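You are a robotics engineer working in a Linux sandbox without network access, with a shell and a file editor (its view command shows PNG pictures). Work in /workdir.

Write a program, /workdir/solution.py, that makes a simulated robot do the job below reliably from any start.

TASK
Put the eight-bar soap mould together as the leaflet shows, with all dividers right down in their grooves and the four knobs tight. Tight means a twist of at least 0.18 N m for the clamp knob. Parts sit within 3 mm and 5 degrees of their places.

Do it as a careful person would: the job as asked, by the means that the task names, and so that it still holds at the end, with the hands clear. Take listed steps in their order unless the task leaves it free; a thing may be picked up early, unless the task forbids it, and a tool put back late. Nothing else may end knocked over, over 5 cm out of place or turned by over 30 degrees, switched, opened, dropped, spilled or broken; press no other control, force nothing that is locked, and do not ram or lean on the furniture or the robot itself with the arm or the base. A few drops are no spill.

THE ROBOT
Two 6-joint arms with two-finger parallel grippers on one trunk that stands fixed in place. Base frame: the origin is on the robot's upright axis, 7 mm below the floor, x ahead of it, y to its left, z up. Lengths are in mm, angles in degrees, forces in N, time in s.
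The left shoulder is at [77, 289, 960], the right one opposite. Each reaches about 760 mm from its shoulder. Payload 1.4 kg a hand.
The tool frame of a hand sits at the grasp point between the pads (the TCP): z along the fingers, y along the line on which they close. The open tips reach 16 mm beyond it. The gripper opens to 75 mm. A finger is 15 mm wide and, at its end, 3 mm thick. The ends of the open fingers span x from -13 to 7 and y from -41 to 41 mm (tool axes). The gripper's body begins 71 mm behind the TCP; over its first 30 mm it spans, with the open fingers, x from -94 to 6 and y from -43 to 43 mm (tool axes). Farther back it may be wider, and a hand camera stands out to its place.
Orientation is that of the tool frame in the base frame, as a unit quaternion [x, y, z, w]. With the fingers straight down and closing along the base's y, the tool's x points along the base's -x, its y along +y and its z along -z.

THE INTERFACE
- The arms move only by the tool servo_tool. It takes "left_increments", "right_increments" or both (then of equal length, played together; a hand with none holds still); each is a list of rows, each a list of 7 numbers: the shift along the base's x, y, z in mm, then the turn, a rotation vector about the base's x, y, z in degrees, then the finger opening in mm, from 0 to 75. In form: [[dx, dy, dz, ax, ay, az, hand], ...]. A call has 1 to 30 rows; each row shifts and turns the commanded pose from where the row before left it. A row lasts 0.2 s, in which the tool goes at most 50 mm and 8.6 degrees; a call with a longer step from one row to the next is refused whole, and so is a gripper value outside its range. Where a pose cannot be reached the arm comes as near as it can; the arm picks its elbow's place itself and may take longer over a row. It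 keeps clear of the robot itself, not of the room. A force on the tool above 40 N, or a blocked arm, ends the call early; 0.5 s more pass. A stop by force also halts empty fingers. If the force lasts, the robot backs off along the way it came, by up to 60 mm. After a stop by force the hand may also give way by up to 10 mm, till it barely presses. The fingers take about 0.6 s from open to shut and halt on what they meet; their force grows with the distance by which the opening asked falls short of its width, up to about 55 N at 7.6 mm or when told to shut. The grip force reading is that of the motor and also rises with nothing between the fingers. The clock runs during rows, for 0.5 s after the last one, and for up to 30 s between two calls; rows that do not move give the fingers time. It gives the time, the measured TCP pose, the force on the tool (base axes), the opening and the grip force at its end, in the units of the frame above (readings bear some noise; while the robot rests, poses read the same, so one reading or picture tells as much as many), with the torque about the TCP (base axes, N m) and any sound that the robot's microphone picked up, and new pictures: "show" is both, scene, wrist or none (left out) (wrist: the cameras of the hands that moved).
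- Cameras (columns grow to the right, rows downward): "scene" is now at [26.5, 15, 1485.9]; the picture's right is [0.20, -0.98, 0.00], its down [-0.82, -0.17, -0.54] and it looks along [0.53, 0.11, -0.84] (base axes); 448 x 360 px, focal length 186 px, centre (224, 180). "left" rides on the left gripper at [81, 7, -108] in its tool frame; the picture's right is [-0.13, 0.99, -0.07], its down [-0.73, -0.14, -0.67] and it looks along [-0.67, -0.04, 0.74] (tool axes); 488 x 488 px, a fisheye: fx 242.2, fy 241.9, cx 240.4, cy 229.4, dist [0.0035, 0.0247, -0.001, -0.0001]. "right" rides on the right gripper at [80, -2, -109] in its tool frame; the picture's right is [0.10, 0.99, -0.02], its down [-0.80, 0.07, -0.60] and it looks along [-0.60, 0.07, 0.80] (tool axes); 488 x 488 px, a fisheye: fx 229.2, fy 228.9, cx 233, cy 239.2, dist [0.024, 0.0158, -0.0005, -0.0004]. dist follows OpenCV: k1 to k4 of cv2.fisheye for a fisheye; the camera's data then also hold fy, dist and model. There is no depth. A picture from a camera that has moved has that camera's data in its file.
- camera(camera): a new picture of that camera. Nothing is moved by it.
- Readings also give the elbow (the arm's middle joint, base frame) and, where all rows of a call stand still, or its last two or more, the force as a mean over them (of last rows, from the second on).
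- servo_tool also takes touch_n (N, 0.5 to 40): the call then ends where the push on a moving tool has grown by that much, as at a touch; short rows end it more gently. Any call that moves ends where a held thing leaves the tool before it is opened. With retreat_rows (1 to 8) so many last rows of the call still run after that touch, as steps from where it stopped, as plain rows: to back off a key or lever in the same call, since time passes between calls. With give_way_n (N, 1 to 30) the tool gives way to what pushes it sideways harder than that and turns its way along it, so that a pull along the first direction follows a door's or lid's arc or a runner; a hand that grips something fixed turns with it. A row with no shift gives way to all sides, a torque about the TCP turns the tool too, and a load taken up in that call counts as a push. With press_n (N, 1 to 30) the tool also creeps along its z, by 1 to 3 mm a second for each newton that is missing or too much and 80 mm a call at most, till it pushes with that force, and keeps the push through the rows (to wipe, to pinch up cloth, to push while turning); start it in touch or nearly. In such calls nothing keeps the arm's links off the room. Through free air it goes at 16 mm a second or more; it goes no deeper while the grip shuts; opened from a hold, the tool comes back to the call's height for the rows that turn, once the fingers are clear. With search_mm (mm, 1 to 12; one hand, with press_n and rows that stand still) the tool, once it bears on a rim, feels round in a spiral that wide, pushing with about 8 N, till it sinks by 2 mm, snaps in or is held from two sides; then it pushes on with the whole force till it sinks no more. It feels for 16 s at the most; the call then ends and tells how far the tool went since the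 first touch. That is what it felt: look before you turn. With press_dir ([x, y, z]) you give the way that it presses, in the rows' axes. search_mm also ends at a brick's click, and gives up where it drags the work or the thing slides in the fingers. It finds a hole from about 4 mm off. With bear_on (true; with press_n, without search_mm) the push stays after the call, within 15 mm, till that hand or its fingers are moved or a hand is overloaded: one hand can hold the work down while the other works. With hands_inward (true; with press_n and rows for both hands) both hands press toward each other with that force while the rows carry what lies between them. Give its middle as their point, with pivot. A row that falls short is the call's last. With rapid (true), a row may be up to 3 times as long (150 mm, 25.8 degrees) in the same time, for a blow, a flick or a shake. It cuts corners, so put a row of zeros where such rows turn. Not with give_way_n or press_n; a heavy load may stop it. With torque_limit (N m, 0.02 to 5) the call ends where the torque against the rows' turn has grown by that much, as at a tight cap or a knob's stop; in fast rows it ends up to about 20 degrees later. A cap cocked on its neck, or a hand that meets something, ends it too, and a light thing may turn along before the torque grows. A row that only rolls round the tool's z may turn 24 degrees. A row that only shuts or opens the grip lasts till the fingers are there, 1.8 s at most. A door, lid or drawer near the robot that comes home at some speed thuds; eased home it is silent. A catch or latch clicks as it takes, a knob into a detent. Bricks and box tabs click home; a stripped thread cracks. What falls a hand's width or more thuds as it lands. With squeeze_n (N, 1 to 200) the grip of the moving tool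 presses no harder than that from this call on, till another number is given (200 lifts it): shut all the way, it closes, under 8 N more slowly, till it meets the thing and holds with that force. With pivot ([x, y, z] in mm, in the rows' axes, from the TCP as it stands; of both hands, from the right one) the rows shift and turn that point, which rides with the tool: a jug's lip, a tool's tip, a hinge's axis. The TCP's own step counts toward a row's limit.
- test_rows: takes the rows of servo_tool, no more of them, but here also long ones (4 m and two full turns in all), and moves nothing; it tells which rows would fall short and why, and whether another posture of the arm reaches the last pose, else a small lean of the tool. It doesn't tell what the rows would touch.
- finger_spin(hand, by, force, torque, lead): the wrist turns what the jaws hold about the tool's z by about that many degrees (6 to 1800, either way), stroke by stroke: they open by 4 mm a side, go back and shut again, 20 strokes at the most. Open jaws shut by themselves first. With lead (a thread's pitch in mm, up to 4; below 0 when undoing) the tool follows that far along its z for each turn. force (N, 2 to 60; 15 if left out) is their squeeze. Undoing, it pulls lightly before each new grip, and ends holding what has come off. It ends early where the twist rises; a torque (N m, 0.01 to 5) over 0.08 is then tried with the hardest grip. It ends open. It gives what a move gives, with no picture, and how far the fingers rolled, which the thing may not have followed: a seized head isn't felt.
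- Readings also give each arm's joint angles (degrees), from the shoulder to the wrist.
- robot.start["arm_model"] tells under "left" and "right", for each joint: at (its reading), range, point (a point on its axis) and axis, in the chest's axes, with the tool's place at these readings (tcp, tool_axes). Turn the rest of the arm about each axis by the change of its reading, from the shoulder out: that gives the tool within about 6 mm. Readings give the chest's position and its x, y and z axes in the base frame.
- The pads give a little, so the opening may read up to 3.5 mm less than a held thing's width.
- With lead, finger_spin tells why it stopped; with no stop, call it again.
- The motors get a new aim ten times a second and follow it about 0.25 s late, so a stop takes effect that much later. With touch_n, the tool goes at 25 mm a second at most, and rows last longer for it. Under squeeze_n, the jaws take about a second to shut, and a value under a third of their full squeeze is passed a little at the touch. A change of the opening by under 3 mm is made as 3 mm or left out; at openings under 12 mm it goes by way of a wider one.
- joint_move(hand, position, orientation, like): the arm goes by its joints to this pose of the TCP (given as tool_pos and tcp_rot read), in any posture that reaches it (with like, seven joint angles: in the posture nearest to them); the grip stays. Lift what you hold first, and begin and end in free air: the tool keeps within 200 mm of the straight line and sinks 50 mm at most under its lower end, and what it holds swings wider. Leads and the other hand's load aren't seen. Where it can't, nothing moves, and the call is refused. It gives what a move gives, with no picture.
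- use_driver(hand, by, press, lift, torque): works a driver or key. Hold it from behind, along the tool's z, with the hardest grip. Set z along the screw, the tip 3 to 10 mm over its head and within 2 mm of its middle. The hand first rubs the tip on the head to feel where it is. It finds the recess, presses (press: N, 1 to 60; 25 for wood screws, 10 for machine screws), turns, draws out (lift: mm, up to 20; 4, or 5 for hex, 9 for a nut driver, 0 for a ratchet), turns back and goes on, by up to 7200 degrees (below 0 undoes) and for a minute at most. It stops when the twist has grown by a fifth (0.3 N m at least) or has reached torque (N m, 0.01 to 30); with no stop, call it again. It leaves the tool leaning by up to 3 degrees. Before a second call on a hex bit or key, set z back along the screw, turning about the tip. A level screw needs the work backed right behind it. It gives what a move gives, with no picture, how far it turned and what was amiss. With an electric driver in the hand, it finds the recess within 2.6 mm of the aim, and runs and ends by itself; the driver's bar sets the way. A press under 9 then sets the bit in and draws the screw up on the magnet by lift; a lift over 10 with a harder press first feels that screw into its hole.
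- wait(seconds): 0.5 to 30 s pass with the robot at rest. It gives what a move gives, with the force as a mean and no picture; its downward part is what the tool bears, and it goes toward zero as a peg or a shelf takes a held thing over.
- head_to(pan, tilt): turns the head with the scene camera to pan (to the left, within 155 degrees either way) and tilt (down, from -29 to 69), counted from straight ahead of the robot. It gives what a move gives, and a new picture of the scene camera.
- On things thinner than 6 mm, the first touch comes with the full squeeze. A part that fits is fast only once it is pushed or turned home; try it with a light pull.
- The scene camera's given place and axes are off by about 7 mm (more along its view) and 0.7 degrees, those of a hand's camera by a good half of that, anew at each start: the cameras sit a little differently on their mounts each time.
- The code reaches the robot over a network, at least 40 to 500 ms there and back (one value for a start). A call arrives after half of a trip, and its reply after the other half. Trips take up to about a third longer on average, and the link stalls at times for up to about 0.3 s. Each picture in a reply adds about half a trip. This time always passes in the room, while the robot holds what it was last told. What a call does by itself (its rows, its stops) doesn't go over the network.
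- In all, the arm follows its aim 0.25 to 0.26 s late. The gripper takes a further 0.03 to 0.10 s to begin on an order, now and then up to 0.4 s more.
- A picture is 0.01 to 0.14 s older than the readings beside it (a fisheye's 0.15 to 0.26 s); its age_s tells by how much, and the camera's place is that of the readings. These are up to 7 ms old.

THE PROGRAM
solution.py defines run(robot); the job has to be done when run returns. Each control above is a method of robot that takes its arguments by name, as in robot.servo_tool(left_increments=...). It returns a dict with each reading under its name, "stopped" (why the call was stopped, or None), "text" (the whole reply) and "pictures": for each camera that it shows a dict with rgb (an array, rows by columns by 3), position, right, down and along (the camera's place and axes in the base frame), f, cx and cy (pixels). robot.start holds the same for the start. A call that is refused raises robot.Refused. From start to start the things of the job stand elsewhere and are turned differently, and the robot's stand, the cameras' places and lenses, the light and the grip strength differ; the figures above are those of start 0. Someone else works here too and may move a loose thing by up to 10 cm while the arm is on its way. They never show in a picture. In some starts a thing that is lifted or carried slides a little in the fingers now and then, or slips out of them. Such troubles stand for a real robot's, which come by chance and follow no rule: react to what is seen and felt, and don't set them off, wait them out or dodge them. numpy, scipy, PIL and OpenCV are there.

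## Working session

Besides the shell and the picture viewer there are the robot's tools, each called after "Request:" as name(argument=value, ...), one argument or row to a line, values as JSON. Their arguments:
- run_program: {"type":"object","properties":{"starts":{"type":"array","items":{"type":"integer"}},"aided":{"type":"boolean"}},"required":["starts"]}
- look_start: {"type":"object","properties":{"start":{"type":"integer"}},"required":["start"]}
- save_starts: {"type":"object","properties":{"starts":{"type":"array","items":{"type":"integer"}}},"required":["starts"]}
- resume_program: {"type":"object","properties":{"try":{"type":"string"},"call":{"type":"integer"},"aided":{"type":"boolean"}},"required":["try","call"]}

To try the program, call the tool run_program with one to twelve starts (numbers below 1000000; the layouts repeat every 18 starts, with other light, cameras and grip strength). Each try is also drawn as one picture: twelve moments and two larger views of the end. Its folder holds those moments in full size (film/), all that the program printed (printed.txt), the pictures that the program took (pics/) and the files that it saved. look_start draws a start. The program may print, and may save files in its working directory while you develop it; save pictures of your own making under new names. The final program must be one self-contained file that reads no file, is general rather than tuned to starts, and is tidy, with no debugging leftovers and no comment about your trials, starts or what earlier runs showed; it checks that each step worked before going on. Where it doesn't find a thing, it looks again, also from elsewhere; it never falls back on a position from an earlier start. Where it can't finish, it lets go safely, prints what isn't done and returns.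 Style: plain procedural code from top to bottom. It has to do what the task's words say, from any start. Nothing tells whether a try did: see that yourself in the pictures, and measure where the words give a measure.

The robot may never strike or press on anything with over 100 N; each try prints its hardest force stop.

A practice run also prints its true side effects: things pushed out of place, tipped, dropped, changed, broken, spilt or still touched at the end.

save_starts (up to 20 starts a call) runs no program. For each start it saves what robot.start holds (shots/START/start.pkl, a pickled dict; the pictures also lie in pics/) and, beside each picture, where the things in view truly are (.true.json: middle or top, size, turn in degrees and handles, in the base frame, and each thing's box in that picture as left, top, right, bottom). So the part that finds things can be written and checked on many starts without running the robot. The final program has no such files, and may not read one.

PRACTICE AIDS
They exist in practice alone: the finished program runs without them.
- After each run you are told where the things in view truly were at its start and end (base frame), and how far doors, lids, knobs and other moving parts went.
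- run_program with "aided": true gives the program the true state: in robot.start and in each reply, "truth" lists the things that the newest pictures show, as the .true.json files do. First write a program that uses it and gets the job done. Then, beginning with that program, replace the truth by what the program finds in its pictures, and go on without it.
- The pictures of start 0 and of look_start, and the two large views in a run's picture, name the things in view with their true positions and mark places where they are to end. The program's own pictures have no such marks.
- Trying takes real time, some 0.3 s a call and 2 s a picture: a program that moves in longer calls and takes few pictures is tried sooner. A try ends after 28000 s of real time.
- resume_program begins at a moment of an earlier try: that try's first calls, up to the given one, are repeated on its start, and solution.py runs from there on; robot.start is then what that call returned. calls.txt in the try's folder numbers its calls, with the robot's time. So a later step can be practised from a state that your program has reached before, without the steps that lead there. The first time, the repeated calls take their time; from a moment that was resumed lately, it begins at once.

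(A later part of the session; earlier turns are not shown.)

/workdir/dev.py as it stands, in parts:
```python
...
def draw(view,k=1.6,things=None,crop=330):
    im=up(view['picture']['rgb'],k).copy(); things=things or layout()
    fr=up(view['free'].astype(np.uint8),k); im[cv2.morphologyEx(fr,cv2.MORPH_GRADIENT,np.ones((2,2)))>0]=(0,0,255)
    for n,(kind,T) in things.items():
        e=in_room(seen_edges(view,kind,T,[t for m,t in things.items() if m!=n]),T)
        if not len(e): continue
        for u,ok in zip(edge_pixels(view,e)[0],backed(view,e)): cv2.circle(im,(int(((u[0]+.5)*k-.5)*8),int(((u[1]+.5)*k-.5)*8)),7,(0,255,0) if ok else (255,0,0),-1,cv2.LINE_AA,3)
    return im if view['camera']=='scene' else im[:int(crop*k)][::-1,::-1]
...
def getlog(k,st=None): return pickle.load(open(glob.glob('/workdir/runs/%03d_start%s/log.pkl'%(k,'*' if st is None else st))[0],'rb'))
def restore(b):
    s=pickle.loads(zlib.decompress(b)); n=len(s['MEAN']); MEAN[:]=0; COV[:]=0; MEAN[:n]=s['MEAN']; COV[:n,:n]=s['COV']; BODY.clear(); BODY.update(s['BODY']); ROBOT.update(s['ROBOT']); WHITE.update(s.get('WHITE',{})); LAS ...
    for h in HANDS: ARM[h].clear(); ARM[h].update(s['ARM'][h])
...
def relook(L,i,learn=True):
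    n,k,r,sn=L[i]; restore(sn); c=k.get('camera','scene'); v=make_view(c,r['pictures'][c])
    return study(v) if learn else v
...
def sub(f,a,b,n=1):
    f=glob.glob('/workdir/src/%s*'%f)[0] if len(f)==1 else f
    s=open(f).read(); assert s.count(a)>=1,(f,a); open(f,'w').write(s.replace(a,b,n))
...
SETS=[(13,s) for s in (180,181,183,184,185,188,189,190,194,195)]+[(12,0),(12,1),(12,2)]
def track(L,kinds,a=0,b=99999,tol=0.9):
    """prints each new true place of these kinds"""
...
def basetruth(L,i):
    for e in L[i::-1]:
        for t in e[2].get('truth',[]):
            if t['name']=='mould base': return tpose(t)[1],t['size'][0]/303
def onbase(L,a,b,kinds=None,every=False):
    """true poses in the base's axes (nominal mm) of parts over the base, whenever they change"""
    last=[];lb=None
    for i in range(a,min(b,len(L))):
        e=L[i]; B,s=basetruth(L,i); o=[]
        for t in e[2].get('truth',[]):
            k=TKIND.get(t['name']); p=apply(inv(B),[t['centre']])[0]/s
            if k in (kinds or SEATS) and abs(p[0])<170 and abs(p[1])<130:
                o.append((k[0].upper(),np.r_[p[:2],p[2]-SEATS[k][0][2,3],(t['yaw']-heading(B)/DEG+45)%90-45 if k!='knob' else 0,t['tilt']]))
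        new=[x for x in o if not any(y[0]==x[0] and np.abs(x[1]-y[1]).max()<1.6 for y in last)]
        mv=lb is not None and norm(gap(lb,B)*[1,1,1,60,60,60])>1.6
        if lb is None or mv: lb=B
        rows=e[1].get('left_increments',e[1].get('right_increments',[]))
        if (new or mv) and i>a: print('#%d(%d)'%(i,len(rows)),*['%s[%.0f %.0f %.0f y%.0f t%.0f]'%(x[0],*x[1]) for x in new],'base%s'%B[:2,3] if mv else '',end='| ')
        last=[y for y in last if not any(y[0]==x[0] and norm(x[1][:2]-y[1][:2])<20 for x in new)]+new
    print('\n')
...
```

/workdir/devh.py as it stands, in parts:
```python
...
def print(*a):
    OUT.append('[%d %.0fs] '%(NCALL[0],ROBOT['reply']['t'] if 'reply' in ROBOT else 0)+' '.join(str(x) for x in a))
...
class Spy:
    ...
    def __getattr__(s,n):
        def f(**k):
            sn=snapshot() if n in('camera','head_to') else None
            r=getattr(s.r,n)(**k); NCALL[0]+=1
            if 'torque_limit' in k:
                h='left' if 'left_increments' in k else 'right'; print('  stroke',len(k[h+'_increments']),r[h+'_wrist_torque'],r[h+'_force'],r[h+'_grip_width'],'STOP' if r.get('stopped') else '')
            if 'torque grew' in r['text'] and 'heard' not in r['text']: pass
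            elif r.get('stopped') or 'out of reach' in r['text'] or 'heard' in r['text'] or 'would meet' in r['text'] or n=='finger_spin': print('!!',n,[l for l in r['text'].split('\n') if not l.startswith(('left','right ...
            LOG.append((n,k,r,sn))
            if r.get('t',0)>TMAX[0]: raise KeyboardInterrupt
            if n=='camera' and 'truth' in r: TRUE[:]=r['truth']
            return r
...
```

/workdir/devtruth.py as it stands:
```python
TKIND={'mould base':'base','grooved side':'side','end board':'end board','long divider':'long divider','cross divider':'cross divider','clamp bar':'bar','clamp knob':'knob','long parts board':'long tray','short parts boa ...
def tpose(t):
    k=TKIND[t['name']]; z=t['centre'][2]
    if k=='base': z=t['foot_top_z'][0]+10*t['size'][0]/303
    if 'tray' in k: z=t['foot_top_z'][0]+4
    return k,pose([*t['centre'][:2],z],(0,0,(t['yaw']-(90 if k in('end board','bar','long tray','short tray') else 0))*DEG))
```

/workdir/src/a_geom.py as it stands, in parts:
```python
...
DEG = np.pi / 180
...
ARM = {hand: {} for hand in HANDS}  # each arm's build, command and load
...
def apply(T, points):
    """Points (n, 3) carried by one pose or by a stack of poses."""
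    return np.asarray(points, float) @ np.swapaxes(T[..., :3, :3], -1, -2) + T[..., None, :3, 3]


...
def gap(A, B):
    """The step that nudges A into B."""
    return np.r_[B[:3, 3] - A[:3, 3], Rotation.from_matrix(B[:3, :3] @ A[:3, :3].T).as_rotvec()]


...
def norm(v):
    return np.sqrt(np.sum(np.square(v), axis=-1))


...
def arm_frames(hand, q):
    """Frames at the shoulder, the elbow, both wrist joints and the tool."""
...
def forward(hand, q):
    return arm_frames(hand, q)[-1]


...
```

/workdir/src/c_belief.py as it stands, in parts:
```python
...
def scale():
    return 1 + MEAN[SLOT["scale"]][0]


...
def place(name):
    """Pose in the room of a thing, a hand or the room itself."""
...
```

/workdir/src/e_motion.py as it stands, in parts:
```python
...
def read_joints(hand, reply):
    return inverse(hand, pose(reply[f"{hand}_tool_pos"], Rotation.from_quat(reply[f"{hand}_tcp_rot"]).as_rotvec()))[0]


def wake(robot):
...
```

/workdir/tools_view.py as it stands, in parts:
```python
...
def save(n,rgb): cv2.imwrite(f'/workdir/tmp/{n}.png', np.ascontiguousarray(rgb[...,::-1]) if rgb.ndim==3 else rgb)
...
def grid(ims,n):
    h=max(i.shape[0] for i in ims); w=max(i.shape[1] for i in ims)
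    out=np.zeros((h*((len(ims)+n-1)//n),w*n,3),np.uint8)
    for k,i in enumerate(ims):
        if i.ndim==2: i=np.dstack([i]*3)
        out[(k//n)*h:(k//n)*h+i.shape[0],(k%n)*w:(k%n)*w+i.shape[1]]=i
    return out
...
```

View /workdir/tmp/a.png

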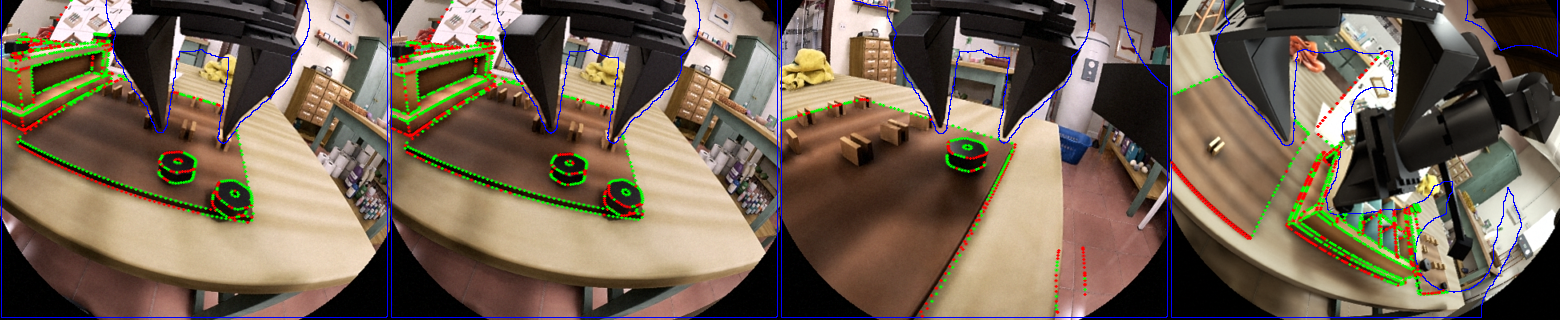

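```bash
cd /workdir && cat > t1.py <<'EOF'
from dev import *
import re
seen=set()
for k,st in [(14,s) for s in (0,1,2,3,4,6,8,9)]+SETS:
    L=getlog(k,st)
    class R: start=L[0][2]
    wake(R); lastq=None
    for i,e in enumerate(L):
        t=e[2]['text']
        if 'out of reach' in t or 'would meet' in t or 'limit at' in t or 'blocked' in t:
            h='left' if 'left_increments' in e[1] else 'right'
            l=[x for x in t.split('\n') if 'out of reach' in x or 'would meet' in x or 'limit at' in x or 'blocked' in x][0]; key=re.sub(r'[\d.-]+|left|right','',l)
            if key not in seen: seen.add(key); print('TEXT',l[:330])
            q=read_joints(h,e[2])
            if lastq is None or norm(q-lastq)>.05:
                T=forward(h,q); print(st,i,h[0],'reach' if 'out of' in t else 'meet' if 'meet' in t else 'force',np.round(q/DEG),'tcp',np.round(T[:3,3]),'cam',np.round(apply(T,[(88,0,-115)])[0]),'wr',np.round(arm_frames(h,q)[3][:3,3]))
            lastq=q
print(ARM['right']['root'],ARM['right']['links'],ARM['right']['limits']/DEG)
L=getlog(14,4); onbase(L,620,634,['knob']); onbase(L,766,796,['knob']); track(L,['knob'],751,766)
EOF
python t1.py; python lg.py 14 4 751 783 l | grep held | sed 's/ bae.*kn3/ kn3/' | cut -c1-150
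```

```text
TEXT stopped in row 3 (right hand): the arm was blocked (arm near the robot's body); the commanded pose is now the measured one
2 893 r force [   5.    4.   64.  -64.   12. -100.] tcp [ 231. -208.  792.] cam [ 249. -145.  921.] wr [ 241. -284.  946.]
TEXT right hand out of reach, approached as far as the arm can: row 15 (row 15: the arm would meet the robot's body; short by 4.0 mm and 0.0 degrees)
3 460 r reach [-44.  15.  49. -74.   4.  10.] tcp [ 242. -469.  775.] cam [ 150. -414.  872.] wr [ 249. -482.  946.]
4 759 r reach [ -7.   7.  63. -80.  10.  43.] tcp [ 266. -325.  769.] cam [ 174. -393.  858.] wr [ 266. -324.  941.]
TEXT right hand out of reach, approached as far as the arm can: row 2 (row 2: the arm would meet the other arm; short by 4.0 mm and 1.0 degrees)
4 899 r reach [ 54.  47. -23. -46. -17. -35.] tcp [382. 103. 855.] cam [256.  69. 917.] wr [ 346.   96. 1023.]
TEXT stopped in row 2 (right hand): the force on the tool passed its limit at 40 N (the readings are from after the stop); the commanded pose is now the measured one
4 930 r force [ 55.  44. -15. -43. -22. -34.] tcp [363.  64. 847.] cam [236.  39. 913.] wr [ 327.   81. 1014.]
4 934 r reach [ 55.  44. -13. -47. -20. -36.] tcp [362.  73. 840.] cam [235.  47. 906.] wr [ 327.   80. 1008.]
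4 942 r reach [ 56.  47. -13. -49. -18. -37.] tcp [350.  85. 815.] cam [227.  56. 885.] wr [322.  90. 984.]
6 624 r reach [ 16.  12.  56. -82.  -9. -16.] tcp [ 296. -246.  773.] cam [ 180. -237.  858.] wr [ 292. -233.  944.]
6 745 r reach [  6.  -5.  66. -85. -16.  -4.] tcp [ 290. -317.  807.] cam [ 162. -293.  870.] wr [ 259. -278.  972.]
6 764 r reach [  8.  -7.  66. -84. -18.  -8.] tcp [ 288. -315.  811.] cam [ 159. -284.  871.] wr [ 255. -274.  975.]
6 799 r force [   1.   17.   58.  -60.  -36. -103.] tcp [ 231. -359.  764.] cam [ 259. -222.  801.] wr [ 261. -296.  921.]
[  60.  -300.1  960. ] [[  19.99   -0.      0.  ]
 [   0.      0.    264.01]
 [ 245.06   -0.     59.98]
 [  -0.07   -0.    -74.02]
 [ -43.94   -0.   -166.32]] [[-148.    173.  ]
 [ -88.    118.  ]
 [ -60.25   85.  ]
 [-178.     -2.  ]
 [ -88.     88.  ]
 [-118.    118.  ]]


#767(9) K[-131 -90 19 y0 t1] | #768(11) K[-128 -90 6 y0 t0] | #773(11) K[-128 -91 11 y0 t0] | #774(11) K[-130 -92 16 y0 t1] | #776(30) K[-134 -91 15 y0 t2] | #777(30) K[-132 -88 14 y0 t1] | #778(5) K[-131 -93 21 y0 t0] | #779(11) K[-129 -91 18 y0 t1] | #782(30) K[-133 -91 14 y0 t1] | #784(4) K[-128 -92 16 y0 t1] | #792(21) K[-127 -90 13 y0 t1] | #794(2) K[-128 -90 6 y0 t0] | 

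#764 knob [ 263. -325.  811.] [802.0, 821.0] -117; #766 knob [377. 104. 881.] [871.0, 890.0] -124; 
    #764 r kn3:0.82/50 held [1.8 -0.2 17.8 0. 16.1 -0.] w29.2
    #766 r kn3:0.80/50 held [1.5 -0.2 17.6 0.1 16. 0.] w29.2
    #769 r kn3:0.75/51 held [1.3 -0.2 17.5 0.1 16.2 0.1] w29.2
    #772 r kn3:0.71/51 held [1.2 -0.3 17.4 0.2 16.2 0.1] w29.0
    #775 r kn3:0.75/52 held [1.1 -0.3 17.3 0.2 16.4 0.1] w29.0
    #780 r kn3:0.73/51 held [1.2 -0.3 17.2 0.2 16.6 0.2] w29.0
```

```bash
cd /workdir && cat > t1.py <<'EOF'
from dev import *
L=getlog(14,6)
for i in (743,746,761,765,780,797):
    i=min(k for k in range(i,999) if L[k][0]=='camera'); restore(L[i][3]); a=ARM['right']; print(i,gap(forward('right',a['read']),a['sent'])/[1,1,1,DEG,DEG,DEG])
print([[l[-75:] for l in L[i][2]['text'].split('\n') if 'out of' in l] for i in (745,747,750,752)],[round(L[i][2]['t']-L[i-1][2].get('t',0),1) for i in (748,750,752)])
L=getlog(14,9); onbase(L,362,400); print(gap(basetruth(L,30)[0],basetruth(L,72)[0]))
ims=[]
for i in (272,363,381,393):
    i=min(k for k in range(i,999) if L[k][0]=='camera'); v=relook(L,i); ims.append(draw(v,.8,crop=400))
L=getlog(14,0)
for i in [k for k in range(20) if L[k][0]=='camera'][1:5]:
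    v=relook(L,i); ims.append(draw(v,.8,crop=400)); print(i,scale(),place('base')[:3,3],v['backing'])
print(basetruth(L,0))
save('a',grid(ims,4))
EOF
python t1.py; python lg.py 14 9 359 393 m | cut -c1-400
```

```text
744 [-1.3  -0.7   0.7  -0.15 -0.85 -0.28]
746 [0. 0. 0. 0. 0. 0.]
763 [-0.7  -2.4  -3.3   0.01  0.42 -0.54]
765 [0. 0. 0. 0. 0. 0.]
782 [ 6.6  -0.3   4.11 -1.26 -0.96 -0.66]
798 [ 2.9   0.    1.31 -1.05  0.16 -0.17]
[["ow 4: the arm would meet the robot's body; short by 9.0 mm and 0.0 degrees)"], ["w 1: the arm would meet the robot's body; short by 16.0 mm and 3.0 degrees)"], ["ow 1: the arm would meet the robot's body; short by 5.0 mm and 1.0 degrees)"], ["w 1: the arm would meet the robot's body; short by 30.0 mm and 3.0 degrees)"]] [0.8, 0.8, 0.8]
#363(9) C[1 1 50 y0 t3] | #364(11) C[0 1 46 y0 t2] | #370(30) C[0 0 42 y0 t1] | #371(30) C[0 0 37 y0 t1] | #373(18) S[0 -90 2 y0 t2] C[0 0 28 y0 t1] | #374(13) S[0 -91 0 y0 t0] E[113 -2 0 y0 t0] C[55 -1 4 y0 t2] C[0 -2 21 y0 t0] | #376(13) S[1 -90 2 y0 t2] E[113 0 0 y0 t0] C[55 0 1 y0 t0] C[1 0 3 y0 t2] | #378(13) C[1 0 1 y0 t0] | 

[-29.    16.     0.     0.     0.    -0.03]

359/805s seat_part r X2 f m[0.7 0.4] [44.1 46.1] f m[1.5 1.] [39.5 41.] m[1.5 1.1] [39.5 41.5] f m[1.1 1.3] [27.7 31.9] f m[2.4 2.1] [20.9 26.2] f m[0.6 0.6] [4.7 4.7] f m[0.9 0.9] [0.8 1.9] f
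381/864s inspect_load r
392/887s check_seated r X2 m[4.3 4.3] [-27.1 -24.3]
393/887s Trouble: the Xis not in its seatTraceback (most recent call last):
  File "/workdir/t1.py", line 9, in <module>
    i=min(k for k in range(i,999) if L[k][0]=='camera'); v=relook(L,i); ims.append(draw(v,.8,crop=400))
  File "/workdir/t1.py", line 9, in <genexpr>
    i=min(k for k in range(i,999) if L[k][0]=='camera'); v=relook(L,i); ims.append(draw(v,.8,crop=400))
                                     ~^^^
IndexError: list index out of range
```

View /workdir/tmp/a.png

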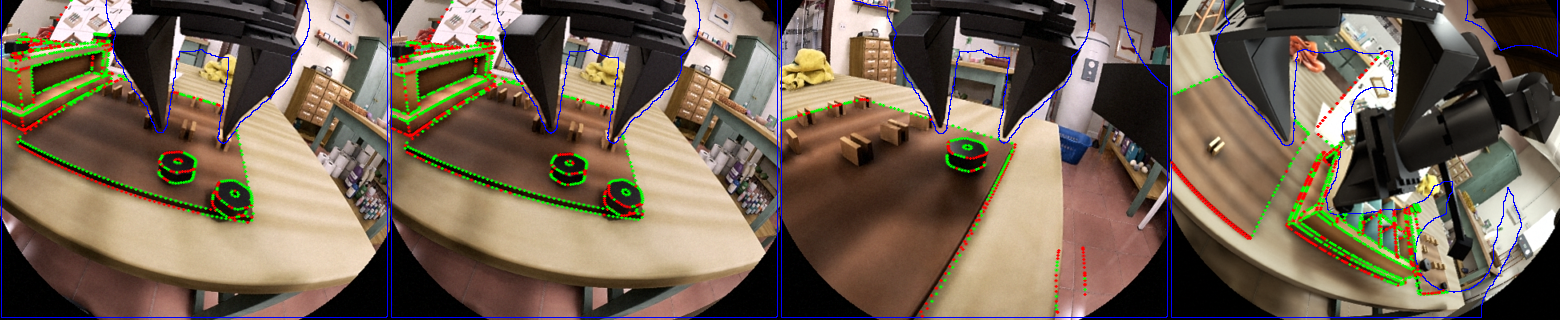

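```bash
cd /workdir && cat >> dev.py <<'EOF'
def cams(L,a=0,b=99999): return [k for k in range(a,min(b,len(L))) if L[k][0]=='camera']
EOF
cat > t1.py <<'EOF'
from dev import *
ims=[]
L=getlog(14,0)
for i in cams(L)[1:7]:
    v=relook(L,i); ims.append(draw(v,.75,crop=400)); print(i,'%.3f'%scale(),place('base')[:3,3],v['backing']['base'])
print(basetruth(L,0)[0][:3,3],basetruth(L,0)[1])
L=getlog(14,9)
for i in (272,381): v=relook(L,i); ims.append(draw(v,.75,crop=400))
save('a',grid(ims,4))
for k,st in [(14,s) for s in (1,2,3,4,6,8,9)]:
    L=getlog(k,st); B,s=basetruth(L,0); o=[]
    for i in (cams(L)[7],cams(L,37)[0],cams(L,150)[0],cams(L,300)[0]):
        restore(L[i][3]); o.append('%.1f%% %s'%(100*(scale()/s-1),np.round(place('base')[:3,3]-basetruth(L,i)[0][:3,3])))
    print(st,*o)
EOF
python t1.py
```

```text
8 1.007 [428.57  62.85 750.43] (np.float64(0.9041811846689896), 574)
10 0.974 [426.51  62.09 754.73] (np.float64(0.8227848101265823), 553)
12 0.986 [425.01  61.87 754.23] (np.float64(0.8313253012048193), 581)
15 0.991 [425.07  60.74 758.51] (np.float64(0.8769230769230769), 325)
17 0.988 [438.15  40.73 763.35] (np.float64(0.6305970149253731), 536)
19 0.988 [438.09  40.75 763.36] (np.float64(0.46131386861313867), 685)
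[423.  66. 757.] 1.0
1 0.2% [ 2.  0. -3.] 0.2% [-3. -1.  1.] 0.2% [-4. -1. -1.] 0.2% [-7. -1. -3.]
2 -1.3% [-2.  2.  5.] -0.4% [-7.  3.  2.] -0.5% [-8.  2.  1.] -0.5% [-9.  1. -0.]
3 -1.1% [ 3.  0. -4.] 0.6% [ 5. -0. -7.] 0.3% [ 3.  0. -6.] 0.5% [ 3.  1. -6.]
4 -0.9% [ 1.  4. -1.] 0.2% [ 2.  3. -2.] 0.2% [ 0.  4. -2.] -0.1% [-0.  4. -3.]
6 -0.7% [3. 3. 3.] -0.0% [ 3.  3. -0.] -0.0% [ 1.  1. -2.] -0.4% [ 2.  2. -2.]
8 0.4% [1. 5. 1.] 0.5% [ 1.  7. -1.] 0.3% [ 1.  6. -3.] 0.4% [ 2.  6. -3.]
9 -1.2% [-2.  5.  3.] 0.6% [ 1.  7. -1.] 0.3% [-3.  6. -0.] -0.1% [-2.  7.  0.]
```

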